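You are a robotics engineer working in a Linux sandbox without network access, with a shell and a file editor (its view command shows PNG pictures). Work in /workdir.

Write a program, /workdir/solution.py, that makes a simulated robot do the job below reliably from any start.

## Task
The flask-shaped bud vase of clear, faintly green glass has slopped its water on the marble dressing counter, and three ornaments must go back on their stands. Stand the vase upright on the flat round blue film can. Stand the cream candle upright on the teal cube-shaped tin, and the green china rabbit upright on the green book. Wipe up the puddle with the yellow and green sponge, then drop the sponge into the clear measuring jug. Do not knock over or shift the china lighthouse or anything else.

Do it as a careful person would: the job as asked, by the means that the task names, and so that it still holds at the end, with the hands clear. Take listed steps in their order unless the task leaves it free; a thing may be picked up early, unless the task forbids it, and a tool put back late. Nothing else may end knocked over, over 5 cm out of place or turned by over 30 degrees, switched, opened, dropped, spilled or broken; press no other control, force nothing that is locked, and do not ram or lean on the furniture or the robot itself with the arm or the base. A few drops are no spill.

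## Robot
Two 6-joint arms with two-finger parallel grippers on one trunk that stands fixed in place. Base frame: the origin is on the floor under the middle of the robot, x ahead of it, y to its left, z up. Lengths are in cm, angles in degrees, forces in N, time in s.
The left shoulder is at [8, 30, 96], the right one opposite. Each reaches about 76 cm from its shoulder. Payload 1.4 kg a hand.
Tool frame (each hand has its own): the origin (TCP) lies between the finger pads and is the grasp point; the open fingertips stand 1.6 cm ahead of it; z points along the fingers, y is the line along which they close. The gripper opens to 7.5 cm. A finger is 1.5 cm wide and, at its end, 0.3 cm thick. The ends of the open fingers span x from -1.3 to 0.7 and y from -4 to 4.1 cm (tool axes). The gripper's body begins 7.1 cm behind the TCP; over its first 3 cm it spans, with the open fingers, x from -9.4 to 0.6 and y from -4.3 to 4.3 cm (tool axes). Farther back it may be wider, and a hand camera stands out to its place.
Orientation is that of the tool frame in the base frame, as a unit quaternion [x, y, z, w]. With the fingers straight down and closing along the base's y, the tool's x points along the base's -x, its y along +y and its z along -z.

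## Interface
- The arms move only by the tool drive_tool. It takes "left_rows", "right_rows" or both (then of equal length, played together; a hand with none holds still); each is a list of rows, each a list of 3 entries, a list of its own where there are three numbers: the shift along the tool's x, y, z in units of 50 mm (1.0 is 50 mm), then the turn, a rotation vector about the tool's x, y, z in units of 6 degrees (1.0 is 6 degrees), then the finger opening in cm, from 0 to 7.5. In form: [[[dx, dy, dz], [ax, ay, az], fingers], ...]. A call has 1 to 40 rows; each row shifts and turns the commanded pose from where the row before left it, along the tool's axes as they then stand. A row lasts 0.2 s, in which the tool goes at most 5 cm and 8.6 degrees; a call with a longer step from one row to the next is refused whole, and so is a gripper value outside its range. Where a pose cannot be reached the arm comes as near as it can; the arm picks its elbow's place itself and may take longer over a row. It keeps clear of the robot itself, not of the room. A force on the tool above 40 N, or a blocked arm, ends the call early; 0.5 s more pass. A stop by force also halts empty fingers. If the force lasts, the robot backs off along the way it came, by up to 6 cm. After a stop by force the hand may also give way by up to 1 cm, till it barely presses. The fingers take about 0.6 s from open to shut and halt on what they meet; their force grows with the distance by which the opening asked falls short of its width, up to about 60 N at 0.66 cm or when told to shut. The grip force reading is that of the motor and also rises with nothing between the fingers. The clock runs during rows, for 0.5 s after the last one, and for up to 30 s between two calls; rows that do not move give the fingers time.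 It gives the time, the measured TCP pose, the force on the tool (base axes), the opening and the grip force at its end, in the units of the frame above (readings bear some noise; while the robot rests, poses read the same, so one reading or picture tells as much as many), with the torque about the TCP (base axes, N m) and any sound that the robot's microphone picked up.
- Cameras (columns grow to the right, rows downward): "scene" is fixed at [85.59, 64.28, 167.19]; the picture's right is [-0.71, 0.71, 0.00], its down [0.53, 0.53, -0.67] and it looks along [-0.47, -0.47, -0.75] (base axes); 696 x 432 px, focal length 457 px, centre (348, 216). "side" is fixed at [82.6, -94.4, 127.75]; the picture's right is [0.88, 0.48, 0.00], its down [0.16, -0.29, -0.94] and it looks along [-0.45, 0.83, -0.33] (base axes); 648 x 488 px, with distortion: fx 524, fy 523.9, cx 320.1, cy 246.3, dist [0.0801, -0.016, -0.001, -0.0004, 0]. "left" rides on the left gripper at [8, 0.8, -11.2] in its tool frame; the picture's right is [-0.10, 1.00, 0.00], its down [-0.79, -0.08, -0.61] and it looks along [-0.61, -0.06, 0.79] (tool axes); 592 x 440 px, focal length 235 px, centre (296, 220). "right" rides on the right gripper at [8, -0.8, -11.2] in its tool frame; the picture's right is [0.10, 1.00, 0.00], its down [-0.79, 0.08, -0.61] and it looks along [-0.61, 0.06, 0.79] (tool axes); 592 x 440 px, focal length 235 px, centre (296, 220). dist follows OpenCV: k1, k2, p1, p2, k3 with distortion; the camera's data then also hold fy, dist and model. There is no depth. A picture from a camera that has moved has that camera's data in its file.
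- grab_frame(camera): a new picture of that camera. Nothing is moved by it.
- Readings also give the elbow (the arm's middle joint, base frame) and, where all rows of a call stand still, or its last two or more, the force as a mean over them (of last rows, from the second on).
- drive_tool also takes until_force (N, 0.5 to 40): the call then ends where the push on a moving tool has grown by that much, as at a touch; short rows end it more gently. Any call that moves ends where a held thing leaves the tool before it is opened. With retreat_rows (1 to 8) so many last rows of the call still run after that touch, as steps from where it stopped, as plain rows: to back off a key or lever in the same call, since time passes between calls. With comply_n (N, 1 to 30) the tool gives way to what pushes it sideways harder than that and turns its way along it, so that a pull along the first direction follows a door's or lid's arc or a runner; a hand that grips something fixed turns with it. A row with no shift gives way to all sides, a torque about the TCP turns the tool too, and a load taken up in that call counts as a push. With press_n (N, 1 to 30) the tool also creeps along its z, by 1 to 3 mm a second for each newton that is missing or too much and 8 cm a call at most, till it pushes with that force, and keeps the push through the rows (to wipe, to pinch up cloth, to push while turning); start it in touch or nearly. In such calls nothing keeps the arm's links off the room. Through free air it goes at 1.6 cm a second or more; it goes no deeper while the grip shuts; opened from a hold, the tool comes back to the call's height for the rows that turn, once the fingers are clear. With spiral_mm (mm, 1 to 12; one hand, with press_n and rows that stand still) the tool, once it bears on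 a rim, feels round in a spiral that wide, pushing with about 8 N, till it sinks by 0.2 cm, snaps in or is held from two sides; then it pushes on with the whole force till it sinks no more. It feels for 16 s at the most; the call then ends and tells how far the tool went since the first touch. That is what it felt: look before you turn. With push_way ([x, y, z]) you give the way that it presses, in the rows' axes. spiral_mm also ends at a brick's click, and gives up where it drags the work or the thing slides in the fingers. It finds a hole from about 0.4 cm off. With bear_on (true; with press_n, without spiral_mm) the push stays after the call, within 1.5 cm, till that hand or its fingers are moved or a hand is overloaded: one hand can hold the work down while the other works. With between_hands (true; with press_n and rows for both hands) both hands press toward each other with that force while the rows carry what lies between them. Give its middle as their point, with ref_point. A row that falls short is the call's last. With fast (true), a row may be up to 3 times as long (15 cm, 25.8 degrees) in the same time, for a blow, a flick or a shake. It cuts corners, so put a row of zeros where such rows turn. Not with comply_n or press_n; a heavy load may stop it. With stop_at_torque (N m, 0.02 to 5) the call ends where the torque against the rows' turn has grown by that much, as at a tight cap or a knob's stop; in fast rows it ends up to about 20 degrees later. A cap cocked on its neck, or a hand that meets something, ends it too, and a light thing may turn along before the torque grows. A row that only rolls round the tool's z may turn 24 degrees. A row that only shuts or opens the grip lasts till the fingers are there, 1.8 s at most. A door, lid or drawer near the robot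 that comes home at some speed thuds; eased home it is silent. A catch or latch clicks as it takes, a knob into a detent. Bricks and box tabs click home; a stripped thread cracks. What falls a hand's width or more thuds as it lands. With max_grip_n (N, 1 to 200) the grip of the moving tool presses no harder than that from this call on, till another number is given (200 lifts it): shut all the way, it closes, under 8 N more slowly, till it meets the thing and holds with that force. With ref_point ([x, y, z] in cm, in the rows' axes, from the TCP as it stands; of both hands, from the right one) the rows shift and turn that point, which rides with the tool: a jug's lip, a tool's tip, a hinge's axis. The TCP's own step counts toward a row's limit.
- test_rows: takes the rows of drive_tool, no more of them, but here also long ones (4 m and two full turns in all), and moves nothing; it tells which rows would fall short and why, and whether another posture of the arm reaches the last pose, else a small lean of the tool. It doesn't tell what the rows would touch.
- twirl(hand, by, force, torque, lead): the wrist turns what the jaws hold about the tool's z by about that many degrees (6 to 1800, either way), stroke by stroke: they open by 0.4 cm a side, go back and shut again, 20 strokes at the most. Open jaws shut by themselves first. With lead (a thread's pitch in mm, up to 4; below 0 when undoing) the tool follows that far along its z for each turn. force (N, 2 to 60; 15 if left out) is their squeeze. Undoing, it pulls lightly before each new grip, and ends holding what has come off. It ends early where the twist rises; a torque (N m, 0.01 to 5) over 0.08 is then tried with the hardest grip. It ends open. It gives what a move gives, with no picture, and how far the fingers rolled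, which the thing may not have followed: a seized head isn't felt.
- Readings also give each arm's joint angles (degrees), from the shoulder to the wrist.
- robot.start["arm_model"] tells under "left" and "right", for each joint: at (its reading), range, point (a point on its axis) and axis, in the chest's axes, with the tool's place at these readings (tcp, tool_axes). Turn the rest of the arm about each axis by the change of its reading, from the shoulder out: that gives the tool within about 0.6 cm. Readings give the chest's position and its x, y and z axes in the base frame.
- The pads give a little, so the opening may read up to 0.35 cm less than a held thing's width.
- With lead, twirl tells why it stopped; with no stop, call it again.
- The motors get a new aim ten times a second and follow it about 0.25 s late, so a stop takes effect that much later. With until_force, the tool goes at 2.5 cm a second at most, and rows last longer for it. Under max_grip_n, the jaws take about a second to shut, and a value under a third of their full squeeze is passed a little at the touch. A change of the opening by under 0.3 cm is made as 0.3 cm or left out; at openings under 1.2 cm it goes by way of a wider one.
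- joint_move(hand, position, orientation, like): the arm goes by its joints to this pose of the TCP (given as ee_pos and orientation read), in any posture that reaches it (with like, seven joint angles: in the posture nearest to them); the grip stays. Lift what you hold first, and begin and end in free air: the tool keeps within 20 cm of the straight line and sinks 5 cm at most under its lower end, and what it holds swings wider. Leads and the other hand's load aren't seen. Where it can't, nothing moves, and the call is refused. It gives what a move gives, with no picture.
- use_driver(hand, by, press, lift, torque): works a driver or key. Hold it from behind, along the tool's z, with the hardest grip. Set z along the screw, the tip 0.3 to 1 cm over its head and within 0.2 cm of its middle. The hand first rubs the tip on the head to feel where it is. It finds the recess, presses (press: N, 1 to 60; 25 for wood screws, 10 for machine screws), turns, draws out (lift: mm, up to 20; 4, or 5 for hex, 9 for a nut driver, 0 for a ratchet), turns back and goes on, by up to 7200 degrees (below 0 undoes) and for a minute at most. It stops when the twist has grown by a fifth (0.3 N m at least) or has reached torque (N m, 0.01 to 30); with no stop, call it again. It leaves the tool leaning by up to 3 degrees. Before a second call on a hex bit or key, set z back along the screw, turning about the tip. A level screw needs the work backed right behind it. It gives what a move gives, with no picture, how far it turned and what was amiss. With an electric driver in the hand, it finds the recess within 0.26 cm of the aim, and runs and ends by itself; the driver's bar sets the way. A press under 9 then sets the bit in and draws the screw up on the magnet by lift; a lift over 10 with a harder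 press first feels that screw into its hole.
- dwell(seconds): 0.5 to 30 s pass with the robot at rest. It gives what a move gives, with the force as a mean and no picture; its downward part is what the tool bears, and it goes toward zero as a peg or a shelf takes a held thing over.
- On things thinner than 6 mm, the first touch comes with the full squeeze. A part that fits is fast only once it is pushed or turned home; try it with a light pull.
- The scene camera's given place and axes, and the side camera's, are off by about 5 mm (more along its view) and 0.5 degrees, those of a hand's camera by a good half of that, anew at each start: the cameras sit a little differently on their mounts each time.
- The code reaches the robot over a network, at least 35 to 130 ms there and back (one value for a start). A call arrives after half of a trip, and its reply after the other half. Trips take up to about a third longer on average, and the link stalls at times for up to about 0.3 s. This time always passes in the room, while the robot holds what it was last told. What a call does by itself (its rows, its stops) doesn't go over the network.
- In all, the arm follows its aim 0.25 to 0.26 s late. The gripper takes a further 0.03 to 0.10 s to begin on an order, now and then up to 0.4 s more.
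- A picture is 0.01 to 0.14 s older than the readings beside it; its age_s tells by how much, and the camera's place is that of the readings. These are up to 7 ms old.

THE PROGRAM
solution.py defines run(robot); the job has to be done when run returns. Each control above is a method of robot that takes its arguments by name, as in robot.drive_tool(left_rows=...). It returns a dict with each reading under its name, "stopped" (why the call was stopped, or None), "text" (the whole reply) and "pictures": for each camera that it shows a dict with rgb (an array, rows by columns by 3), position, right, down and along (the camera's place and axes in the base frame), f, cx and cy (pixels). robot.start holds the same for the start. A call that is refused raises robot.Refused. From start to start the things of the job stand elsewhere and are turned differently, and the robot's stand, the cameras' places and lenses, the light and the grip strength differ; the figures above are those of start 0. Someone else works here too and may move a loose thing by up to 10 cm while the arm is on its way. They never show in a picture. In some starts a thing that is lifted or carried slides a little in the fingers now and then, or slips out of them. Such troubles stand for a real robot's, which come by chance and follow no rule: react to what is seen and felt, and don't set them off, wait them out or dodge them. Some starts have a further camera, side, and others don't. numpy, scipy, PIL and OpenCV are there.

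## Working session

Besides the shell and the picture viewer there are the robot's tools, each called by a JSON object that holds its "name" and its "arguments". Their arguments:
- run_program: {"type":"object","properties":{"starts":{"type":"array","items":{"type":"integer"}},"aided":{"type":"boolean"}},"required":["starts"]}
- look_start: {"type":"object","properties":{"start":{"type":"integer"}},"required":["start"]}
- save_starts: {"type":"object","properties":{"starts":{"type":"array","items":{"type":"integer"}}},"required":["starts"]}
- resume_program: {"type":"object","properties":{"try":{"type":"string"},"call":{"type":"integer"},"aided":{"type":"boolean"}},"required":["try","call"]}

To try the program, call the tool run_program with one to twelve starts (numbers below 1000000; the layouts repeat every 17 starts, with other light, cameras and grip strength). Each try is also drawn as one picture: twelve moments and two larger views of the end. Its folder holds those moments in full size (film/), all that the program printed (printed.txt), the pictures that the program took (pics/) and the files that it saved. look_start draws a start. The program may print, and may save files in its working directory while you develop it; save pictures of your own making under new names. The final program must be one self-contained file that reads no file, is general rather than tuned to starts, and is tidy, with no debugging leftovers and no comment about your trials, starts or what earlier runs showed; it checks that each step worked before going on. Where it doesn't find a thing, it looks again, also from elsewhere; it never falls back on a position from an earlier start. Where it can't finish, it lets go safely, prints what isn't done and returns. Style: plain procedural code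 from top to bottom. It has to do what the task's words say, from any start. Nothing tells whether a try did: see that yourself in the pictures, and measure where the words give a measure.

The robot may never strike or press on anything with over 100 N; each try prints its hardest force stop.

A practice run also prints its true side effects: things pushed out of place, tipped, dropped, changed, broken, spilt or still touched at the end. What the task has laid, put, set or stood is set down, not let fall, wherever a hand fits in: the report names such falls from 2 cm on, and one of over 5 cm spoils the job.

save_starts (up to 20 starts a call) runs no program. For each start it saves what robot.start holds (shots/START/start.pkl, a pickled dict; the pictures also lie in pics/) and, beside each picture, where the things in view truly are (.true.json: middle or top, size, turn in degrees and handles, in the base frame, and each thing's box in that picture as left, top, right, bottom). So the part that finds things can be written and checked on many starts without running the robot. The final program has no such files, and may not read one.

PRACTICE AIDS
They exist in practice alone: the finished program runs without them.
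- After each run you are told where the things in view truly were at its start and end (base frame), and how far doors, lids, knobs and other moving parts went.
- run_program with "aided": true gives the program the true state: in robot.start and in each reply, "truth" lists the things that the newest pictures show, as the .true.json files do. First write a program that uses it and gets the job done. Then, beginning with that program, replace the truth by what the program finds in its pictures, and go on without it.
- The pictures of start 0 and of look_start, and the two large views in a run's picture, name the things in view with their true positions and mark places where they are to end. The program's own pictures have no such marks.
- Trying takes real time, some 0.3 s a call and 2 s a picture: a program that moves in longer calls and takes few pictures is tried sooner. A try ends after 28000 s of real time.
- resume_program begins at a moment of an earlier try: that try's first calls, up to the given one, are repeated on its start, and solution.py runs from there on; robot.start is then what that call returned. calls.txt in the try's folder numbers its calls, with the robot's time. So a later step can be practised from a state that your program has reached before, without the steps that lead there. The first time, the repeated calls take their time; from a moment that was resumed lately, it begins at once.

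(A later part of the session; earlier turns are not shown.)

```bash
cd /workdir; ls; ls dev src runs; wc -l src/*.py; cat src/a_shapes.py
```

```text
dev
pics
runs
shots
solution.py
src
start0
view
dev:
build.sh
calib.py
common.py
events.py
exp.py
final.py
fit0.py
gather.py
gather2.py
geo.py
good.pkl
keep.pkl
kin.py
lay.py
models.py
raw.py
rect.py
replay.py
sol.py
stats.py
stats2.pkl
t.py
t_plan.py
t_pud.py
t_rect.py
t_scene.py
t_survey.py
tail.py
viz.py

runs:
003_start0
004_start0
005_start1
005_start10
005_start15
005_start2
005_start3
005_start7
006_start0
007_start0
007_start1
007_start10
007_start2
008_start1

src:
a_shapes.py
b_see.py
c_move.py
d_job.py
  131 src/a_shapes.py
  577 src/b_see.py
  231 src/c_move.py
  470 src/d_job.py
 1409 total
"""Stand three ornaments on their stands, wipe up the puddle, drop the sponge in the jug.

Lengths are in cm. A pose is a 4 x 4 matrix; a thing's own origin is the middle of its foot.
The things are found by fitting the outlines of their known shapes to the pictures. The same
fit tells where each camera truly is, and so how far a hand lies from where its motors say.
"""
import cv2
import numpy as np
from scipy.spatial.transform import Rotation

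# ---------------------------------------------------------------- geometry

SIDE = {'left': 1, 'right': -1}
UP = np.array([0., 0., 1.])


def make_pose(place=(0, 0, 0), turn=(0, 0, 0)):
    pose = np.eye(4)
    pose[:3, :3] = Rotation.from_rotvec(turn).as_matrix()
    pose[:3, 3] = place
    return pose


def tool_pose(place, heading, tilt):
    """Fingers tilted from straight down toward the heading, closing on a level line."""
    pose = make_pose(place)
    pose[:3, :3] = Rotation.from_euler('ZY', [heading, 180 - tilt], degrees=True).as_matrix()
    return pose


def shifted(pose, by):
    return make_pose(by) @ pose


def apply(pose, points):
    return np.asarray(points, float) @ pose[:3, :3].T + pose[:3, 3]


def turn_between(a, b):
    """The rotation vector from pose a to pose b, in a's axes."""
    return Rotation.from_matrix(a[:3, :3].T @ b[:3, :3]).as_rotvec()


def between(a, b, step=2.0, turn_step=5.0):
    """Poses on the straight way from a (left out) to b."""
    shift, turn = b[:3, 3] - a[:3, 3], turn_between(a, b)
    n = int(max(1, np.ceil(np.linalg.norm(shift) / step),
                np.ceil(np.degrees(np.linalg.norm(turn)) / turn_step)))
    return [shifted(a @ make_pose(turn=turn * k / n), shift * k / n) for k in range(1, n + 1)]


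def grid(*axes):
    return np.stack(np.meshgrid(*axes, indexing='ij'), -1).reshape(-1, len(axes)).astype(float)


def ring(z, radius, n=28):
    angle = np.arange(n) * 2 * np.pi / n
    return np.c_[radius * np.cos(angle), radius * np.sin(angle), np.full(n, z)]


def lathe(*profile):
    """A round body through the (height, radius) pairs, as convex parts."""
    return [np.vstack([ring(*a), ring(*b)]) for a, b in zip(profile, profile[1:])]


def egg(middle, radii):
    rings = [ring(np.sin(t), np.cos(t), 18) for t in np.radians(np.arange(-80, 81, 20))]
    return [np.vstack(rings) * radii + middle]


def block(size, rounding):
    corners, half = grid([-1, 1], [-1, 1], [-1, 1]), np.array(size) / 2
    ways = grid([0, 1], [0, 1], [0, 1])[1:]
    return [np.vstack([corners * (half - rounding * (1 - w / np.linalg.norm(w))) for w in ways])
            + [0, 0, half[2]]]


# ---------------------------------------------------------------- the things of the job

COUNTER_Z = 81.0
COUNTER_THICKNESS = 3.0
SHAPES = {
    'book': block((12.5, 18, 2.5), .05),
    'can': lathe((0, 6.45), (1.9, 6.52)),
    'tin': block((8.95, 8.95, 8), .55),
    'sponge': block((9, 6, 3.2), .35),
    'rabbit': (lathe((0, 2.2), (.4, 2.2)) + egg((0, 0, 2.7), (2.9, 2.35, 2.5))
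               + egg((1.8, 0, 6), (1.8, 1.5, 1.6))
               + egg((1.4, .7, 8.4), (.4, .4, 1.7)) + egg((1.4, -.7, 8.4), (.4, .4, 1.7))),
    'vase': lathe((0, 2.5), (3, 3.3), (8.5, 1.35), (13, 2)),
    'candle': lathe((0, 2.6), (10, 2.6)),
    'lighthouse': lathe((0, 3), (1.2, 3), (1.3, 2.1), (9.2, 1.4), (9.6, 2), (9.7, 1),
                        (11.2, 1.4), (12.7, .1)),
    'jug': lathe((0, 5), (14.5, 5.9)),
}
HEIGHT = {name: np.vstack(parts)[:, 2].max() for name, parts in SHAPES.items()}
GIRTH = {name: np.abs(np.vstack(parts)[:, :2]).max(0).min() for name, parts in SHAPES.items()}
# The book is known by its cover, and the white lighthouse by its brown band, lamp and roof.
PAINTED = dict(SHAPES, book=[block((12.5, 18, .25), .05)[0] + [0, 0, 2.25]],
               lighthouse=lathe((4.2, 1.85), (5.6, 1.7)) + lathe((9.7, 1), (11.1, 1), (11.2, 1.4), (12.7, .1)))
GREEN = ('book', 'sponge', 'rabbit', 'vase')
GLASS = ('vase', 'jug')
# The turn, in degrees, after which a thing looks the same again.
PERIOD = {'book': 180, 'tin': 90, 'sponge': 180, 'rabbit': 360}
# Colours, with the marble as white: ranges of hue, of saturation and of log brightness.
PAINTS = {
    'book': [((190, 262), (.13, 2), (-2.5, -.25))],
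    'can': [((75, 140), (.12, 2), (-2.5, 0))],
    'tin': [((160, 197), (.14, 2), (-2.5, 0))],
    'sponge': [((200, 296), (.3, 3), (-2.5, 0))],
    'rabbit': [((195, 280), (.08, 2), (-3, -.55))],
    'vase': [((200, 268), (.07, .6), (-1.1, .3))],
    'candle': [((268, 309), (.045, .36), (-.85, .3))],
    'lighthouse': [((275, 340), (.22, 2), (-1.8, -.1))],
}

OPEN = 7.5
# An open finger's outline as its own camera sees it, in the tool frame, from its inner face.
FINGER_EDGE = np.array([[-5.44, 0, -5.5], [-1.13, 0, .8], [-.24, 0, 1.6], [.41, .03, 1.6], [.5, .3, 1.6],
                        [.6, .66, -1], [.6, 1.23, -2.5], [.6, 1.88, -4]])


def hand_parts(opening):
    """The fingers, the gripper's body and its barrel, as convex parts in the tool frame."""
    root = [[.7, 0, 0], [.6, 0, -6.8], [.6, 1.9, -6.4], [-1.5, 2.7, -6.8], [-5.5, 2.7, -6.8], [-8, 0, -6.8]]
    finger = np.vstack([FINGER_EDGE, root]) + [0, opening / 2, 0]
    body = grid([-9.4, .8], [-4.3, 4.3], [-10.1, -6.6])
    barrel = lathe((-19, 2.9), (-10, 2.9))[0] - [4.4, 0, 0]
    return [finger, finger * [1, -1, 1], body, barrel]
```

```bash
cd /workdir; cat src/b_see.py
```

```text
# ---------------------------------------------------------------- what is known

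robot = None
reading = {}    # the newest readings
belief = {}     # poses of the things and the counter, and each camera's error
mount = {}      # how far a hand camera sits off its nominal place, in the tool frame
holding = {}    # hand: (thing, its pose in the tool frame)
memory = {}     # the covariance of all beliefs, and other notes
SLOT = {name: slice(6 * k, 6 * k + 6) for k, name in
        enumerate(['scene', 'side', 'left', 'right', 'counter', *SHAPES])}


def doubt(name, shift, turn, afresh=False):
    """Widen a belief by these standard deviations (cm, degrees)."""
    cover, slot = memory['cover'], SLOT[name]
    if afresh:
        cover[slot, :] = cover[:, slot] = 0
    spread = np.r_[np.broadcast_to(shift, 3), np.radians(np.broadcast_to(turn, 3))]
    cover[slot, slot] += np.diag(spread ** 2 + 1e-9)


def begin(the_robot):
    global robot
    robot = the_robot
    for store in (reading, belief, mount, holding, memory):
        store.clear()
    reading.update(robot.start)
    memory.update(cover=np.eye(6 * len(SLOT)), white={}, lost=set(), opening=dict.fromkeys(SIDE, OPEN))
    for camera in ('scene', 'side', 'left', 'right'):
        belief[camera] = np.eye(4)
        doubt(camera, .6, 4 if camera in SIDE else .5, afresh=True)


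def read_pose(hand):
    turn = Rotation.from_quat(reading[hand + '_orientation']).as_rotvec()
    return make_pose(reading[hand + '_ee_pos'], turn)


def true_pose(hand):
    return read_pose(hand) @ belief[hand]


def place_of(name):
    return belief[name][:3, 3]


def middle_of(name):
    return apply(belief[name], [0, 0, HEIGHT[name] / 2])


def known_things():
    return [name for name in SHAPES if name in belief]


# ---------------------------------------------------------------- pictures

def project(view, points):
    local = (points - view['eye'][:3, 3]) @ view['eye'][:3, :3]
    depth = np.maximum(local[..., 2], .01)
    x, y = local[..., 0] / depth, local[..., 1] / depth
    if 'dist' in view:
        k1, k2, p1, p2, k3 = view['dist']
        r2 = np.minimum(x * x + y * y, 1.5)
        gain = 1 + r2 * (k1 + r2 * (k2 + r2 * k3))
        x, y = (x * gain + 2 * p1 * x * y + p2 * (r2 + 2 * x * x),
                y * gain + 2 * p2 * x * y + p1 * (r2 + 2 * y * y))
    return np.stack([view['cx'] + view['f'] * x, view['cy'] + view.get('fy', view['f']) * y], -1)


def depth_of(view, points):
    return (points - view['eye'][:3, 3]) @ view['eye'][:3, 2]


def sample(image, pixels, outside=0):
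    """The image at an array of pixels, which has two leading axes."""
    at = (np.clip(pixels, -9, 9999) - .5).astype(np.float32)
    return cv2.remap(image, at[..., 0], at[..., 1], cv2.INTER_LINEAR,
                     borderMode=cv2.BORDER_CONSTANT, borderValue=outside)


def silhouette(view, parts, grow=0):
    mask = np.zeros(view['rgb'].shape[:2], np.uint8)
    for part in parts:
        part = part[depth_of(view, part) > .3]
        if len(part) > 2:
            hull = cv2.convexHull(np.clip(project(view, part) - .5, -2e4, 2e4).astype(np.float32))
            cv2.fillConvexPoly(mask, np.round(hull * 8).astype(np.int32), 1, 8, 3)
    return cv2.dilate(mask, np.ones((2 * grow + 1,) * 2, np.uint8))


def outline(view, parts, count):
    """About so many points on the outline of the parts, and their outward ways in the picture."""
    if min(depth_of(view, part).min() for part in parts) < 1:
        return np.zeros((0, 3)), np.zeros((0, 2))
    pixels = [project(view, part).astype(np.float32) for part in parts]
    step = max(1.5, cv2.arcLength(cv2.convexHull(np.vstack(pixels)), True) / count)
    hulls = [cv2.convexHull(p, returnPoints=False)[:, 0] for p in pixels]
    points, normals = [], []
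    for part, flat, hull in zip(parts, pixels, hulls):
        loop = np.r_[hull, hull[0]]
        sides = np.diff(flat[loop], axis=0)
        lengths = np.hypot(*sides.T) + 1e-9
        run = np.r_[0, np.cumsum(lengths)]
        at = np.arange(step / 2, run[-1], step)
        k = np.searchsorted(run, at) - 1
        share = ((at - run[k]) / lengths[k])[:, None]
        points.append(part[loop[k]] * (1 - share) + part[loop[k + 1]] * share)
        normals.append(sides[k, ::-1] * [1, -1] / lengths[k, None])
    points, normals = np.vstack(points), np.vstack(normals)
    beside = project(view, points) + normals
    keep = np.ones(len(points), bool)
    for flat, hull in zip(pixels, hulls):
        corners = flat[hull]
        outward = (np.roll(corners, -1, 0) - corners)[:, ::-1] * [1, -1]
        keep &= (beside @ outward.T - (corners * outward).sum(1)).max(1) > 0
    return points[keep], normals[keep]


def aim(view):
    """Set the view's camera to where it is now believed to have been."""
    view['pivot'] = view['read'] @ belief[view['camera']]
    view['eye'] = view['pivot'] @ view['seat']


def robot_mask(view):
    parts = []
    for hand in SIDE:
        tool = true_pose(hand)
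        parts += [apply(tool, part) for part in hand_parts(reading[hand + '_width'])]
        if hand != view['camera']:
            joints = [apply(tool, [8, 0, -11.5]), apply(tool, [-8, 0, -16]), apply(tool, [-4.4, 0, -24]),
                      reading[hand + '_elbow'], [8, 30 * SIDE[hand], 96]]
            parts += [np.vstack(egg(a, r) + egg(b, 4.5)) for a, b, r in zip(joints, joints[1:], (2, 5, 4.5, 4.5))]
    mask = silhouette(view, parts, 4)
    if view['camera'] in SIDE:
        mask[int(view['cy'] + .55 * view['f']):] = 1
    return mask


def make_view(camera, picture):
    """A picture with its camera, its colours relative to the marble, and the robot masked out."""
    eye = make_pose(picture['position'])
    eye[:3, :3] = np.c_[picture['right'], picture['down'], picture['along']]
    view = dict(picture, camera=camera, read=eye, seat=np.eye(4), paint={})
    if camera in SIDE:
        view['read'] = read_pose(camera)
        view['seat'] = shifted(np.linalg.inv(view['read']) @ eye, mount.get(camera, np.zeros(3)))
    aim(view)
    view['robot'] = robot_mask(view)
    log = np.log(cv2.GaussianBlur(picture['rgb'].astype(np.float32), (0, 0), .6) + 6)
    colour = np.dstack([log[..., 0] - log[..., 1], log[..., 2] - log[..., 1], log.mean(2)])
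    front = place_of('counter')[0] if 'counter' in belief else 42
    top = grid(np.arange(2, 24) + front, np.arange(-60, 61), [COUNTER_Z])
    pixels = project(view, top[depth_of(view, top) > 2])[None]
    marble = sample(colour, pixels)[sample(view['robot'], pixels, 1) == 0] if pixels.size else []
    if len(marble) > 60:
        marble = marble[marble[:, 2] >= np.median(marble[:, 2])]
        memory['white'][camera] = np.median(marble, 0)
    view['colour'] = colour - memory['white'].get(camera, np.percentile(colour, 80, axis=(0, 1)))
    view['colour'] = view['colour'].astype(np.float32)
    return view


def paint(view, name):
    """For each pixel, how well it has the thing's colour, from 0 to 1."""
    if name not in view['paint']:
        red, blue, light = view['colour'].transpose(2, 0, 1)
        hue, saturation = np.degrees(np.arctan2(blue, red)) % 360, np.hypot(red, blue)
        if name == 'counter':
            match = np.clip(2 - saturation / .08, 0, 1) * np.clip((light + .75) / .2, 0, 1)
        else:
            match = np.zeros_like(hue)
            for ranges in PAINTS[name]:
                softness = (12, .6 * ranges[1][0], .2)
                fits = [np.clip(np.minimum(value - low, high - value) / soft + .5, 0, 1) for
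                        value, (low, high), soft in zip((hue, saturation, light), ranges, softness)]
                match = np.maximum(match, np.prod(fits, 0))
        view['paint'][name] = match.astype(np.float32)
    return view['paint'][name]


def hiding(view, name, pose):
    """The other things that may hide this one in the view, or that it can't be told from."""
    eye, others = view['eye'][:2, 3], []
    for other in known_things():
        rise = place_of(other)[2] - pose[2, 3]
        nearer = np.linalg.norm(place_of(other)[:2] - eye) < np.linalg.norm(pose[:2, 3] - eye)
        in_front = name == 'counter' or rise > 1 or nearer and rise + HEIGHT[other] > 1 and other != 'book'
        alike = name in GLASS and other not in GLASS or name in GREEN and other in GREEN
        if other != name and other not in memory['lost'] and (in_front or alike):
            others.append(other)
    return others


def open_mask(view, others):
    parts = [apply(belief[other], part) for other in others for part in SHAPES[other]]
    return 1 - np.maximum(silhouette(view, parts, 1), view['robot']).astype(np.float32)


# ---------------------------------------------------------------- finding things

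def edge_of(view, name, pose, count):
    """Points on the outline of a thing, or on the counter's front edge, and their outward ways."""
    if name != 'counter':
        return outline(view, [apply(pose, part) for part in PAINTED[name]], count)
    drop = COUNTER_THICKNESS if view['eye'][0, 3] < pose[0, 3] else 0
    points = apply(pose, grid([0], np.linspace(-70, 70, 2 * count), [-drop]))
    points = points[depth_of(view, points) > 4]
    along = project(view, points + pose[:3, 1]) - project(view, points)
    return points, along[:, ::-1] * [1, -1] / np.linalg.norm(along, axis=1, keepdims=True)


def match(view, name, pose, shifts, visible, gap=.5):
    """How well the thing fits the picture at each shift of the pose, and how much of it shows.

    Its colour should lie just inside its outline and in its core, and not just outside.
    """
    points, normals = edge_of(view, name, pose, 48)
    count = len(points)
    if count < 8:
        return np.zeros(len(shifts)), np.zeros(len(shifts))
    across = normals @ view['eye'][:3, :2].T
    across *= np.maximum(gap, 1.2 * depth_of(view, points) / view['f'])[:, None]
    core = points - 3 * across
    if name not in ('counter', 'jug'):
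        core = apply(pose, np.vstack([(p[::max(1, len(p) // 7)] + p.mean(0)) / 2 for p in PAINTED[name]]))
    pixels = project(view, np.vstack([points - across, points + across, core]) + shifts[:, None])
    seen = np.split(sample(visible, pixels), [count, 2 * count], 1)
    if name == 'jug':
        return glass_match(view, pixels[:, :count], pixels[:, count:2 * count], seen[0] * seen[1])
    inner, outer, core = np.split(sample(paint(view, name), pixels), [count, 2 * count], 1)
    score = (.6 * (seen[0] * (1.5 * inner - .5)).mean(1) + .4 * (seen[2] * (1.5 * core - .5)).mean(1)
             - (seen[1] * outer).mean(1))
    return score, .6 * seen[0].mean(1) + .4 * seen[2].mean(1)


def glass_match(view, inner, outer, seen):
    """Clear glass shows as a slight dimming of whatever lies behind it."""
    change = sample(view['colour'], inner) - sample(view['colour'], outer)
    dimming, tint = -change[..., 2], np.hypot(change[..., 0], change[..., 1])
    fits = np.clip(dimming / .06, -.5, 1) * np.clip((.45 - np.abs(dimming)) / .15, 0, 1)
    fits = fits * np.clip((.12 - tint) / .05, 0, 1)
    return (seen * fits).mean(1), seen.mean(1)


def free_spots(name, spots):
    """Those of the places where the thing could stand: on the counter and not in another thing."""
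    free = spots[:, 0] > place_of('counter')[0] + 1
    for other in known_things():
        if other != name and abs(place_of(other)[2] - spots[0, 2]) < 1:
            free &= np.linalg.norm(spots - place_of(other), axis=1) > GIRTH[name] + GIRTH[other] - 1
    return free


def search(name, views, middle, reach, step=1.0, turns=None):
    """The best pose of the thing around the middle in all views together, its score, how much shows."""
    if turns is None:
        turns = np.radians(np.arange(0, PERIOD.get(name, 1), 45 if name == 'rabbit' else 15))
    spots = grid(*(np.arange(-r, r + step / 2, step) for r in reach), [0])
    if step >= 1 and name != 'counter':
        spots = spots[free_spots(name, spots + middle[:3, 3])]
    if step >= 1 and name in PAINTS and len(spots):
        centres = (spots + apply(middle, PAINTED[name][len(PAINTED[name]) // 3].mean(0)))[None]
        hints = [sample(cv2.blur(paint(v, name), (9, 9)), project(v, centres))[0] for v in views]
        spots = spots[np.max(hints, 0) > .1]
    best = (-9, middle, 0)
    tiles = np.round(spots / 9)
    for tile in np.unique(tiles, axis=0):
        near = spots[(tiles == tile).all(1)]
        base = shifted(middle, near.mean(0))
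        masks = [open_mask(view, hiding(view, name, base)) for view in views]
        for turn in turns:
            pose = base.copy()
            pose[:3, :3] = make_pose(turn=UP * turn)[:3, :3] @ base[:3, :3]
            score, shown = np.sum([match(view, name, pose, near - near.mean(0), mask, .3 + .35 * step)
                                   for view, mask in zip(views, masks)], 0)
            k = np.argmax(score)
            if score[k] > best[0]:
                best = (score[k], shifted(pose, near[k] - near.mean(0)), shown[k])
    if step >= 1 and best[0] > -9:
        turns = np.radians(np.arange(-2, 3) * (12 if name == 'rabbit' else 4)) if name in PERIOD else [0]
        return search(name, views, best[1], np.minimum(reach, 1.2), .3, turns)
    return best[1], best[0] / max(best[2], .5), best[2]


def search_counter(name, views):
    return search(name, views, make_pose(place_of('counter') + [17, 0, 0]), (16, 68))


def register(view):
    """A first rough fix of a hand camera: the error that brings the known things into place."""
    slot = SLOT[view['camera']]
    cover = memory['cover'][slot, slot] + np.diag([.1] * 3 + [1e-4] * 3)
    root, draw = np.linalg.cholesky(cover), np.random.default_rng(0)
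    names = [name for name in known_things() if name != 'jug' and not carried(name)]
    masks = {name: open_mask(view, hiding(view, name, belief[name])) for name in names}
    axes, pivot = view['pivot'][:3, :3], view['pivot'][:3, 3]
    best = np.zeros(6)
    for spread in (1.2, .5, .2):
        tries = np.vstack([best, best + spread * draw.standard_normal((900, 6))])
        errors = tries @ root.T
        score = -.025 * (tries ** 2).sum(1)
        for name in names:
            shifts = errors[:, :3] @ axes.T + np.cross(errors[:, 3:] @ axes.T, middle_of(name) - pivot)
            score += np.maximum(match(view, name, belief[name], -shifts, masks[name], .8)[0], 0)
        best = tries[np.argmax(score)]
    return root @ best


def edge_offsets(view, name, reach):
    """Outline points, their outward ways, and how far out the edge truly lies, in pixels."""
    points, normals = edge_of(view, name, belief[name], 70)
    if not len(points):
        return points, normals, np.zeros(0), np.zeros(0)
    scale = view['f'] / depth_of(view, points)
    steps = np.linspace(-1, 1, 41) * (np.maximum(reach * scale, 2) + 1.5)[:, None]
    rays = project(view, points)[:, None] + steps[..., None] * normals[:, None]
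    seen = sample(open_mask(view, hiding(view, name, belief[name])), rays).min(1) > .5
    colour = sample(paint(view, name), rays)
    level = np.clip(colour[:, :14].mean(1, keepdims=True) / 2, .3, .5)
    run = np.cumsum(colour - level, 1)
    k, row = run.argmax(1), np.arange(len(points))
    offsets = (steps[row, k] + steps[row, np.minimum(k + 1, 40)]) / 2
    clear = (run[row, k] > .2 * (k + 1)) & (run[row, k] - run[:, -1] > .15 * (40 - k))
    good = seen & clear & (k > 3) & (k < 37)
    if reach < .7:
        slope = np.linalg.norm(np.diff(sample(view['rgb'].astype(np.float32), rays), axis=1), axis=2)
        halfway = (steps[:, 1:] + steps[:, :-1]) / 2
        weight = (slope * np.exp(-.5 * ((halfway - offsets[:, None]) / 1.5) ** 2)) ** 3 + 1e-9
        offsets = (weight * halfway).sum(1) / weight.sum(1)
    return points[good], normals[good], offsets[good], scale[good]


def nudge(change, views):
    """Move all beliefs by their share of a change."""
    for name, slot in SLOT.items():
        if name in belief:
            step = make_pose(change[slot][:3], change[slot][3:])
            if name in SHAPES or name == 'counter':
                place = place_of(name) + step[:3, 3]
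                belief[name] = step @ belief[name]
                belief[name][:3, 3] = place
            else:
                belief[name] = belief[name] @ step
    for view in views:
        aim(view)


def refine(views, names, moved):
    """Fit cameras and things to the outlines: an iterated Kalman step. moved is the change so far."""
    prior = np.linalg.inv(memory['cover'])
    for reach in (1.5, 1.2, .9, .6, .45, .35):
        normal, pull = prior.copy(), -prior @ moved
        for view, shown in zip(views, names):
            for name in shown:
                points, normals, offsets, scale = edge_offsets(view, name, reach)
                if len(points) < 5:
                    continue
                ahead = project(view, points[:, None] + .01 * np.eye(3)) - project(view, points)[:, None]
                slope = np.einsum('nij,nj->ni', ahead, normals) / .01
                axes, pivot = view['pivot'][:3, :3], view['pivot'][:3, 3]
                rows = np.zeros((len(points), len(moved)))
                rows[:, SLOT[name]] = np.c_[slope, np.cross(points - place_of(name), slope)]
                rows[:, SLOT[view['camera']]] = -np.c_[slope @ axes, np.cross(points - pivot, slope) @ axes]
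                noise = np.hypot(.5, .06 * scale)
                weight = 1 / (1 + (offsets / np.maximum(reach * scale / 2.5, noise)) ** 2)
                weight *= min(.5, (8 if name == 'counter' else 20) / len(points)) / noise ** 2
                normal += rows.T @ (rows * weight[:, None])
                pull += rows.T @ (offsets * weight)
        change = np.linalg.solve(normal, pull)
        nudge(change, views)
        moved = moved + change
    memory['cover'] = np.linalg.inv(normal)


def carried(name):
    return any(thing == name for thing, _ in holding.values())


def fit_at(view, name):
    """The thing's score within a little of where it is believed to be, and how much of it shows."""
    shifts = grid(*[[-.6, -.3, 0, .3, .6]] * 2, [0])
    score, shown = match(view, name, belief[name], shifts, open_mask(view, hiding(view, name, belief[name])))
    k = np.argmax(score)
    return score[k] / max(shown[k], .05), shown[k]


def settle(views):
    """Bring the beliefs into line with the views, by the things that are where they should be."""
    moved = np.zeros(len(memory['cover']))
    for view in views:
        if view['camera'] in SIDE:
            moved[SLOT[view['camera']]] = register(view)
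    nudge(moved, views)
    names = [['counter'] + [name for name in known_things() if name not in ('jug', 'lighthouse')
                            and not carried(name) and fit_at(view, name)[0] > .15] for view in views]
    refine(views, names, moved)


def adopt(name, pose, spread=1.0):
    """Believe anew that the thing stands in this pose."""
    belief[name] = pose
    doubt(name, (spread, spread, .03), (.1, .1, 8 if name in PERIOD else .1), afresh=True)


def find_mount(hand, pictures):
    """Find the hand camera's true seat from where its own open fingers show."""
    view = make_view(hand, pictures[-1])
    view['eye'] = view['seat']
    light = np.mean([p['rgb'].mean(2) / np.percentile(p['rgb'], 90) for p in pictures], 0).astype(np.float32)
    shifts = grid(*[np.arange(-.9, .91, .075)] * 3)
    score = -.02 * (shifts ** 2).sum(1)
    for side in (1, -1):
        corners = (FINGER_EDGE + [0, reading[hand + '_width'] / 2, 0]) * [1, side, 1]
        for a, b, count in zip(corners, corners[1:], (10, 3, 3, 2, 6, 4, 4)):
            along = project(view, b) - project(view, a)
            outward = side * along[::-1] * [1, -1] / np.linalg.norm(along)
            pixels = project(view, np.linspace(a, b, 2 * count + 1)[1::2] - shifts[:, None])
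            score += (sample(light, pixels + outward) - sample(light, pixels - outward)).sum(1) / 64
    mount[hand] = shifts[np.argmax(score)]


def find_all(views):
    """Find the counter and the things: first in the fixed cameras, then in all views together."""
    fixed = [view for view in views if view['camera'] == 'scene']
    if 'counter' not in belief:
        belief['counter'] = search('counter', fixed, make_pose([40, 0, COUNTER_Z]), (16, 0))[0]
        doubt('counter', (1, .01, .02), (.02, .02, 1), afresh=True)
    for group, names in ((fixed, ('book', 'can', 'tin', 'sponge', 'vase')), (views, SHAPES)):
        for name in names:
            pose, score, _ = search_counter(name, group)
            belief.pop(name, None)
            if score > .25:
                adopt(name, pose)
        settle(views)




# ---------------------------------------------------------------- keeping track

def grab(cameras):
    """New views from those of the cameras that there are."""
    views = []
    for camera in cameras:
        if camera in robot.start['pictures']:
            views.append(make_view(camera, robot.grab_frame(camera=camera)['pictures'][camera]))
    return views


def evidence(views, name):
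    """The thing's score where it is believed to be, over all views, and how much of it shows."""
    scores, shown = np.array([fit_at(view, name) for view in views]).T
    return scores @ shown / max(shown.sum(), .05), shown.sum()


def follow(views, name):
    """Find a thing again that is no longer where it was. True if it has been moved."""
    score, shown = evidence(views, name)
    if shown < .5 and name not in memory['lost']:
        return False
    if score > .45 and shown >= .5:
        memory['lost'].discard(name)
        return False
    levels = {COUNTER_Z: 12, place_of(name)[2]: 4} if place_of(name)[2] > COUNTER_Z + 1 else {COUNTER_Z: 12}
    pose, best, _ = max((search(name, views, make_pose([*place_of(name)[:2], z]), (reach, reach))
                         for z, reach in levels.items()), key=lambda found: found[1])
    if best < .5 and score < .25:
        far_pose, far_best, _ = search_counter(name, views)
        if far_best > best + .15:
            pose, best = far_pose, far_best
    note('   follow', name, 'was %.2f/%.2f new %.2f' % (score, shown, best), (pose[:3, 3] - place_of(name)).round(1))  #DBG
    if best > (.3 if name in memory['lost'] else max(.35, score + .2)):
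        adopt(name, pose)
        memory['lost'].discard(name)
        return True
    if score < .05 and shown > .8:
        memory['lost'].add(name)
    return False


def track_held(hand, views):
    """See how the thing now sits in the hand: it may have slid or swung between the pads."""
    name, seat = holding[hand]
    tool = true_pose(hand)
    belief[name] = tool @ seat
    doubt(name, .15, .7, afresh=True)
    x, y, z = tool[:3, :3].T
    slips = np.array([np.r_[.3 * x, 0, 0, 0], np.r_[.3 * z, 0, 0, 0], np.r_[.4 * UP, 0, 0, 0],
                      np.radians(2.5) * np.r_[np.cross(y, place_of(name) - tool[:3, 3]), y]])
    memory['cover'][SLOT[name], SLOT[name]] += slips.T @ slips
    refine(views, [[name]] * len(views), np.zeros(len(memory['cover'])))
    holding[hand] = name, np.linalg.inv(true_pose(hand)) @ belief[name]


def look(*cameras):
    """Take pictures and bring the beliefs up to date."""
    views = grab(cameras)
    for name in known_things():
        doubt(name, (.06, .06, 0), 0)
    settle(views)
    if len(views) > 1 and any([follow(views, name) for name in known_things() if not carried(name)]):
        settle(views)
    for hand in holding:
        track_held(hand, views)
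    report(views)  #DBG
    return views


def look_round(*hands):
    return look(*hands, 'scene', 'side')


# ---------------------------------------------------------------- the puddle

CELL = .25


def counter_cells():
    """The front part of the counter as an array of points."""
    ahead, along = np.arange(.8, 28, CELL), np.arange(-35, 45, CELL)
    return apply(belief['counter'], grid(ahead, along, [0])).reshape(len(ahead), len(along), 3)


def wetness(views, cells, scale):
    """For each cell, how wet it looks: 1 is as much darker and bluer as water is than the dry marble
    within about scale cm."""
    total, weight = np.zeros(cells.shape[:2]), np.zeros(cells.shape[:2])
    for view in views:
        pixels = project(view, cells)
        red, blue, light = sample(view['colour'], pixels).transpose(2, 0, 1)
        seen = (sample(open_mask(view, known_things()), pixels) > .9) & (depth_of(view, cells) > 3)
        seen &= (np.hypot(red, blue) < .12) & (light > -.6)
        seen = cv2.erode(seen.astype(np.uint8), np.ones((5, 5), np.uint8)).astype(np.float32)
        signs = cv2.GaussianBlur(np.dstack([(blue - red) / .02, -light / .06]), (0, 0), 1)
        dry = seen
        for _ in range(4):
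            excess = signs - (cv2.GaussianBlur(signs * dry[..., None], (0, 0), scale / CELL)
                              / (cv2.GaussianBlur(dry, (0, 0), scale / CELL)[..., None] + 1e-6))
            wet, in_shade = excess.min(2), excess.max(2) > 3
            dry = seen * np.clip(1.3 - 3 * wet, .01, 1) * ~in_shade
        steepness = (view['eye'][2, 3] - COUNTER_Z) / np.linalg.norm(cells - view['eye'][:3, 3], axis=2)
        total += np.clip(wet, -.3, 1.2) * seen * ~in_shade * steepness ** 2
        weight += seen * steepness ** 2
    for name in known_things():
        if place_of(name)[2] < COUNTER_Z + 1:
            total *= np.linalg.norm(cells - place_of(name), axis=2) > GIRTH[name] + min(2.5, HEIGHT[name] / 2)
    return total / (weight + 1e-6), weight > 0


def patches(mask):
    """The mask without its specks and thin lines."""
    return cv2.morphologyEx(mask.astype(np.uint8), cv2.MORPH_OPEN, np.ones((3, 3), np.uint8)) > 0


def widened(mask, by):
    return cv2.distanceTransform((~mask).astype(np.uint8), cv2.DIST_L2, 3) * CELL < by


def find_puddle(views):
    """The puddle and the splashes next to it as a mask of cells, or None."""
    wet, _ = wetness(views, counter_cells(), 4.5)
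    core = cv2.blur(wet, (21, 21))
    middle = np.unravel_index(core.argmax(), core.shape)
    mask = patches(wet > .45)
    _, labels = cv2.connectedComponents(widened(mask, 1).astype(np.uint8))
    mask &= labels == labels[middle]
    note('   puddle', counter_cells()[middle].round(1), 'core %.2f' % core.max(), 'area', mask.sum() * CELL ** 2)  #DBG
    return mask if core.max() > .4 and mask.any() else None


def water_left(views, puddle):
    """What is still wet in and round the puddle, and the share of the puddle that shows."""
    wet, seen = wetness(views, counter_cells(), 2.5)
    mask = patches(wet > .5) & widened(puddle, 4)
    note('   water left', mask.sum() * CELL ** 2, 'seen %.2f' % seen[puddle].mean())  #DBG
    return mask, seen[puddle].mean()
```

```bash
cd /workdir; cat src/c_move.py
```

```text
# ---------------------------------------------------------------- reach and room

UPPER_ARM, FOREARM = 26.4, 25.22
# What a thing takes up, as upright prisms: half length, half width, corner radius, height.
BULK = {
    'book': [(6.25, 9, 0, 2.5)],
    'can': [(0, 0, 6.6, 1.9)],
    'tin': [(4, 4, .5, 8)],
    'sponge': [(4.5, 3, 0, 3.2)],
    'rabbit': [(0, 0, 3.5, 7.5), (0, 0, 2, 10.1)],
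    'vase': [(0, 0, 3.4, 5), (0, 0, 2.2, 13)],
    'candle': [(0, 0, 2.6, 10.6)],
    'lighthouse': [(0, 0, 3, 1.5), (0, 0, 2.2, 12.7)],
    'jug': [(0, 0, 6, 14.5)],
}
JUG_HANDLE = (0, 0, 10.2, 12.5)     # it is hard to see, so it is taken to be on any side
# The clutter at the back of the counter: how far behind the front edge it begins, how high it is.
CLUTTER = [(28, 7), (34, 22)]
# The hand as balls (x, y, z, radius) in the tool frame; a finger's y counts from its inner face.
FINGER_BALLS = np.array([[-.1, .1, 1, .7], [-.6, 0, -.4, 1.1], [-1.2, 0, -2.3, 1.6],
                         [-.8, .9, -4.8, 1.6], [-3.6, .9, -5, 1.6], [-6, .9, -6.8, 1.6]])
BODY_BALLS = np.vstack([grid([-7.6, -4.3, -1], [-2.8, 0, 2.8], [-8.6], [2]),
                        [[-4.4, 0, -12.5, 3.2], [-4.4, 0, -17, 3.2], [-10.5, 0, -17, 4], [-4.4, 0, -23, 4.5],
                         [3, 0, -12.5, 1.5], [8.3, 0, -11.8, 2.4]]])
IMPOSSIBLE = 100


def joint_room(hand, poses):
    """How many degrees the joints have to spare at these poses; below zero is out of reach."""
    poses = poses @ np.linalg.inv(belief[hand])
    x, z = poses[..., :3, 0], poses[..., :3, 2]
    wrist = poses[..., :3, 3] - 16.61 * z - 4.43 * x - [6, 30 * SIDE[hand], 96]
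    radius = np.hypot(wrist[..., 0], wrist[..., 1])
    out = wrist * [1, 1, 0] / radius[..., None]
    pitch = np.arctan2((z * out).sum(-1), z[..., 2]) % (2 * np.pi)
    swing = np.arcsin((z * np.cross(UP, out)).sum(-1))
    level = out * np.cos(pitch)[..., None] - UP * np.sin(pitch)[..., None]
    roll = np.arctan2((np.cross(level, x) * z).sum(-1), (level * x).sum(-1))
    ahead, above = radius - 2 - 7.41 * np.sin(pitch), wrist[..., 2] - 7.41 * np.cos(pitch)
    stretch = (ahead ** 2 + above ** 2 - UPPER_ARM ** 2 - FOREARM ** 2) / (2 * UPPER_ARM * FOREARM)
    elbow = np.arccos(np.clip(stretch, -1, 1))
    shoulder = np.arctan2(ahead, above) - np.arctan2(FOREARM * np.sin(elbow), UPPER_ARM + FOREARM * np.cos(elbow))
    flex = pitch - shoulder - elbow - np.radians(13.75)
    elbow, flex, swing, roll = np.abs(np.degrees([elbow, flex, swing, roll]))
    return np.min([elbow / 2 - 9 - 100 * np.maximum(stretch - 1, 0), 150 - elbow,
                   88 - flex, 70 - swing, 116 - roll, 3 * (radius - 8)], 0)


def outside(a, b):
    """The signed distance from a corner, given the signed distances from its two faces."""
    return np.hypot(np.maximum(a, 0), np.maximum(b, 0)) + np.minimum(np.maximum(a, b), 0)


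def gap_to(name, points, prisms=None):
    x, y, z = np.moveaxis(apply(np.linalg.inv(belief[name]), points), -1, 0)
    return np.min([outside(outside(abs(x) - length, abs(y) - width) - radius, abs(z - top / 2) - top / 2)
                   for length, width, radius, top in prisms or BULK[name]], 0)


def hand_balls(opening):
    finger = FINGER_BALLS + [0, opening / 2, 0, 0]
    return np.vstack([finger, finger * [1, -1, 1, 1], BODY_BALLS])


def thing_balls(name, pose):
    points = np.vstack(SHAPES[name])
    points = points[::len(points) // 30 | 1]
    return np.c_[apply(pose, points), np.zeros(len(points))]


def clearance(poses, balls, leave_out=()):
    """At each pose, the least gap between the balls and what stands about."""
    points = np.einsum('...ij,kj->...ki', poses[..., :3, :3], balls[:, :3]) + poses[..., None, :3, 3]
    back, height, radius = points[..., 0] - place_of('counter')[0], points[..., 2] - COUNTER_Z, balls[:, 3]
    gaps = [outside(start - back, height - top) - radius for start, top in CLUTTER]
    gaps += [gap_to(name, points) - radius for name in known_things()
             if name not in leave_out and not carried(name)]
    gaps.append(2.5 * (outside(-back, height) - radius))
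    if 'jug' in belief:
        gaps.append(np.maximum(gap_to('jug', points, [JUG_HANDLE]) - radius, .6))
    return np.min(gaps, 0).min(-1)


def price(hand, poses, balls, leave_out=()):
    """What speaks against each pose: little room in the joints, or little room round the hand."""
    gap, room = clearance(poses, balls, leave_out), joint_room(hand, poses)
    return (np.maximum(3.5 - gap, 0) ** 2 / 2 + IMPOSSIBLE * (gap < .2)
            + (np.clip(15 - room, 0, 60) / 6) ** 2 + IMPOSSIBLE * (room < 3))


def bent_ways(hand, start, goal, bends):
    """Ways from start to goal, each bent at two stops: by share, rise, pull, swerve and lean."""
    knots = np.concatenate([np.zeros_like(bends[:, :1]), bends, np.zeros_like(bends[:, :1])], 1)
    knots[:, -1, 0] = 1
    blend = np.maximum(0, 1 - np.abs(np.linspace(0, 3, 25)[:, None] - np.arange(4)))
    share, rise, pull, swerve, lean = np.moveaxis(blend @ knots, -1, 0)[..., None]
    places = start[:3, 3] + share * (goal[:3, 3] - start[:3, 3])
    out = (places - [6, 30 * SIDE[hand], 0]) * [1, 1, 0]
    out /= np.linalg.norm(out, axis=-1, keepdims=True)
    across = np.cross(UP, out)
    turns = (Rotation.from_rotvec((-np.radians(lean) * across).reshape(-1, 3)) * Rotation.from_matrix(start[:3, :3])
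             * Rotation.from_rotvec((share * turn_between(start, goal)).reshape(-1, 3)))
    ways = np.tile(np.eye(4), (*places.shape[:2], 1, 1))
    ways[..., :3, :3] = turns.as_matrix().reshape(*places.shape, 3)
    ways[..., :3, 3] = places + rise * UP - pull * out + swerve * across
    return ways


def find_way(hand, goal):
    """A short way with room to spare, or None. What is held stays upright, low and over the counter."""
    balls, leaning = hand_balls(reading[hand + '_width']), 12
    if hand in holding:
        balls, leaning = np.vstack([balls, thing_balls(*holding[hand])]), 3
    draw = np.random.default_rng(len(reading['text']))
    best = np.array([[.25, 0, 0, 0, 0], [.75, 0, 0, 0, 0]])
    for spread in (1, 1, 1, .5, .3, .15):
        bends = best + spread * draw.standard_normal((50, 2, 5)) * [.2, 7, 7, 4, leaning]
        bends[0] = best
        bends[..., 0] = np.clip(bends[..., 0], 0, 1)
        bends[..., 4] = np.clip(bends[..., 4], -3 * leaning, 3 * leaning)
        ways = bent_ways(hand, true_pose(hand), goal, bends)
        prices = price(hand, ways, balls)
        if hand in holding:
            foot = (ways @ holding[hand][1])[..., :3, 3] - place_of('counter')
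            prices += .1 * foot[..., 2] + np.clip(5 - foot[..., 0], 0, 6) ** 2 / 4
        steps = np.linalg.norm(np.diff(ways[..., :3, 3], axis=1), axis=-1)
        total = ((prices[:, 1:] + 1) * (steps + .3)).sum(1) + .1 * np.abs(bends[..., 4]).sum(1)
        k = np.argmin(total)
        best = bends[k]
    note('   way', hand, goal[:3, 3].round(1), 'worst %.1f' % prices[k, 4:].max())  #DBG
    return ways[k, 2::2] if prices[k, 4:].max() < IMPOSSIBLE else None


# ---------------------------------------------------------------- moving

def put_at(name, spot):
    """Expect the thing, turned as it is, to stand upright on the spot; a look has to confirm it."""
    axes = belief[name][:3, :3]
    adopt(name, make_pose(spot, UP * np.arctan2(axes[1, 0], axes[0, 0])), .5)
    memory['lost'].add(name)


def send(rows, **options):
    """Play rows for one or both hands. False if they were cut short."""
    before = {hand: read_pose(hand) for hand in rows}
    count = max(map(len, rows.values()))
    for some in rows.values():
        some += [[[0, 0, 0], [0, 0, 0], some[-1][2]]] * (count - len(some))
    for first in range(0, count, 40):
        reading.update(robot.drive_tool(**{hand + '_rows': some[first:first + 40]
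                                           for hand, some in rows.items()}, **options))
        stopped, short = reading['stopped'] or '', 'out of reach' in reading['text']
        if stopped or short:
            note('   stopped:', stopped or 'FAIL out of reach')  #DBG
            break
    for hand, pose in before.items():
        way = np.linalg.norm(read_pose(hand)[:3, 3] - pose[:3, 3])
        way += np.degrees(np.linalg.norm(turn_between(pose, read_pose(hand)))) / 3
        doubt(hand, min(.04 + .015 * way, .5) + short, min(.15 + .04 * way, 1.5) + short)
        if hand in holding:
            name, seat = holding[hand]
            belief[name] = true_pose(hand) @ seat
            if 'left the tool' in stopped or reading[hand + '_width'] < 1.5:
                note('   DROPPED', name, place_of(name).round(1))  #DBG
                del holding[hand]
                halfway = (pose @ belief[hand] @ seat + belief[name])[:2, 3] / 2
                put_at(name, [*halfway, COUNTER_Z])
    return not (stopped or short)


def rows_along(hand, way, pace):
    rows, last = [], read_pose(hand)
    for goal in way:
        for pose in between(last, goal @ np.linalg.inv(belief[hand]), pace, min(8, 3 * pace)):
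            shift = last[:3, :3].T @ (pose[:3, 3] - last[:3, 3])
            turn = np.degrees(turn_between(last, pose))
            rows.append([(shift / 5).tolist(), (turn / 6).tolist(), memory['opening'][hand]])
            last = pose
    return rows


def drive(hand, way, pace, **options):
    """Take the hand through the poses, by at most pace cm a row."""
    return send({hand: rows_along(hand, way, pace)}, **options)


def miss(hand, goal):
    """How far the hand is from the goal, in cm, with 6 degrees counted as one."""
    pose = true_pose(hand)
    return max(np.linalg.norm(goal[:3, 3] - pose[:3, 3]), np.degrees(np.linalg.norm(turn_between(pose, goal))) / 6)


def move(hand, goal, pace=1.5, within=.3):
    """Go straight to the goal and make up for what the soft joints lag; False if held up."""
    if joint_room(hand, goal) < -1:
        return False
    added = 0
    for attempt in range(6):
        added += miss(hand, goal) * (attempt > 0)
        if miss(hand, goal) < within or added > 4:
            break
        if not drive(hand, [goal], pace):
            return False
    return miss(hand, goal) < within + .8


def rise(hand, by):
    """Lift the hand, and draw it in as far as its reach asks."""
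    pose = true_pose(hand)
    inward = ([6, 30 * SIDE[hand], 0] - pose[:3, 3]) * [1, 1, 0]
    goals = np.array([shifted(pose, by * UP + share * inward) for share in np.arange(0, .1, .02)])
    move(hand, goals[np.argmax(np.minimum(joint_room(hand, goals), 3))], 1, within=1.5)


def travel(hand, goal):
    """Go round whatever is in the way to the goal; False if there is no way or it was held up."""
    if miss(hand, goal) > 2:
        way = find_way(hand, goal)
        if way is None or not drive(hand, way, 2.5 if hand in holding else 3.5):
            return False
    return move(hand, goal, within=.8)


def set_fingers(hand, opening, **options):
    memory['opening'][hand] = opening
    send({hand: [[[0, 0, 0], [0, 0, 0], opening]] * 3}, **options)


def backed(pose, distance):
    return pose @ make_pose([0, 0, -distance])
```

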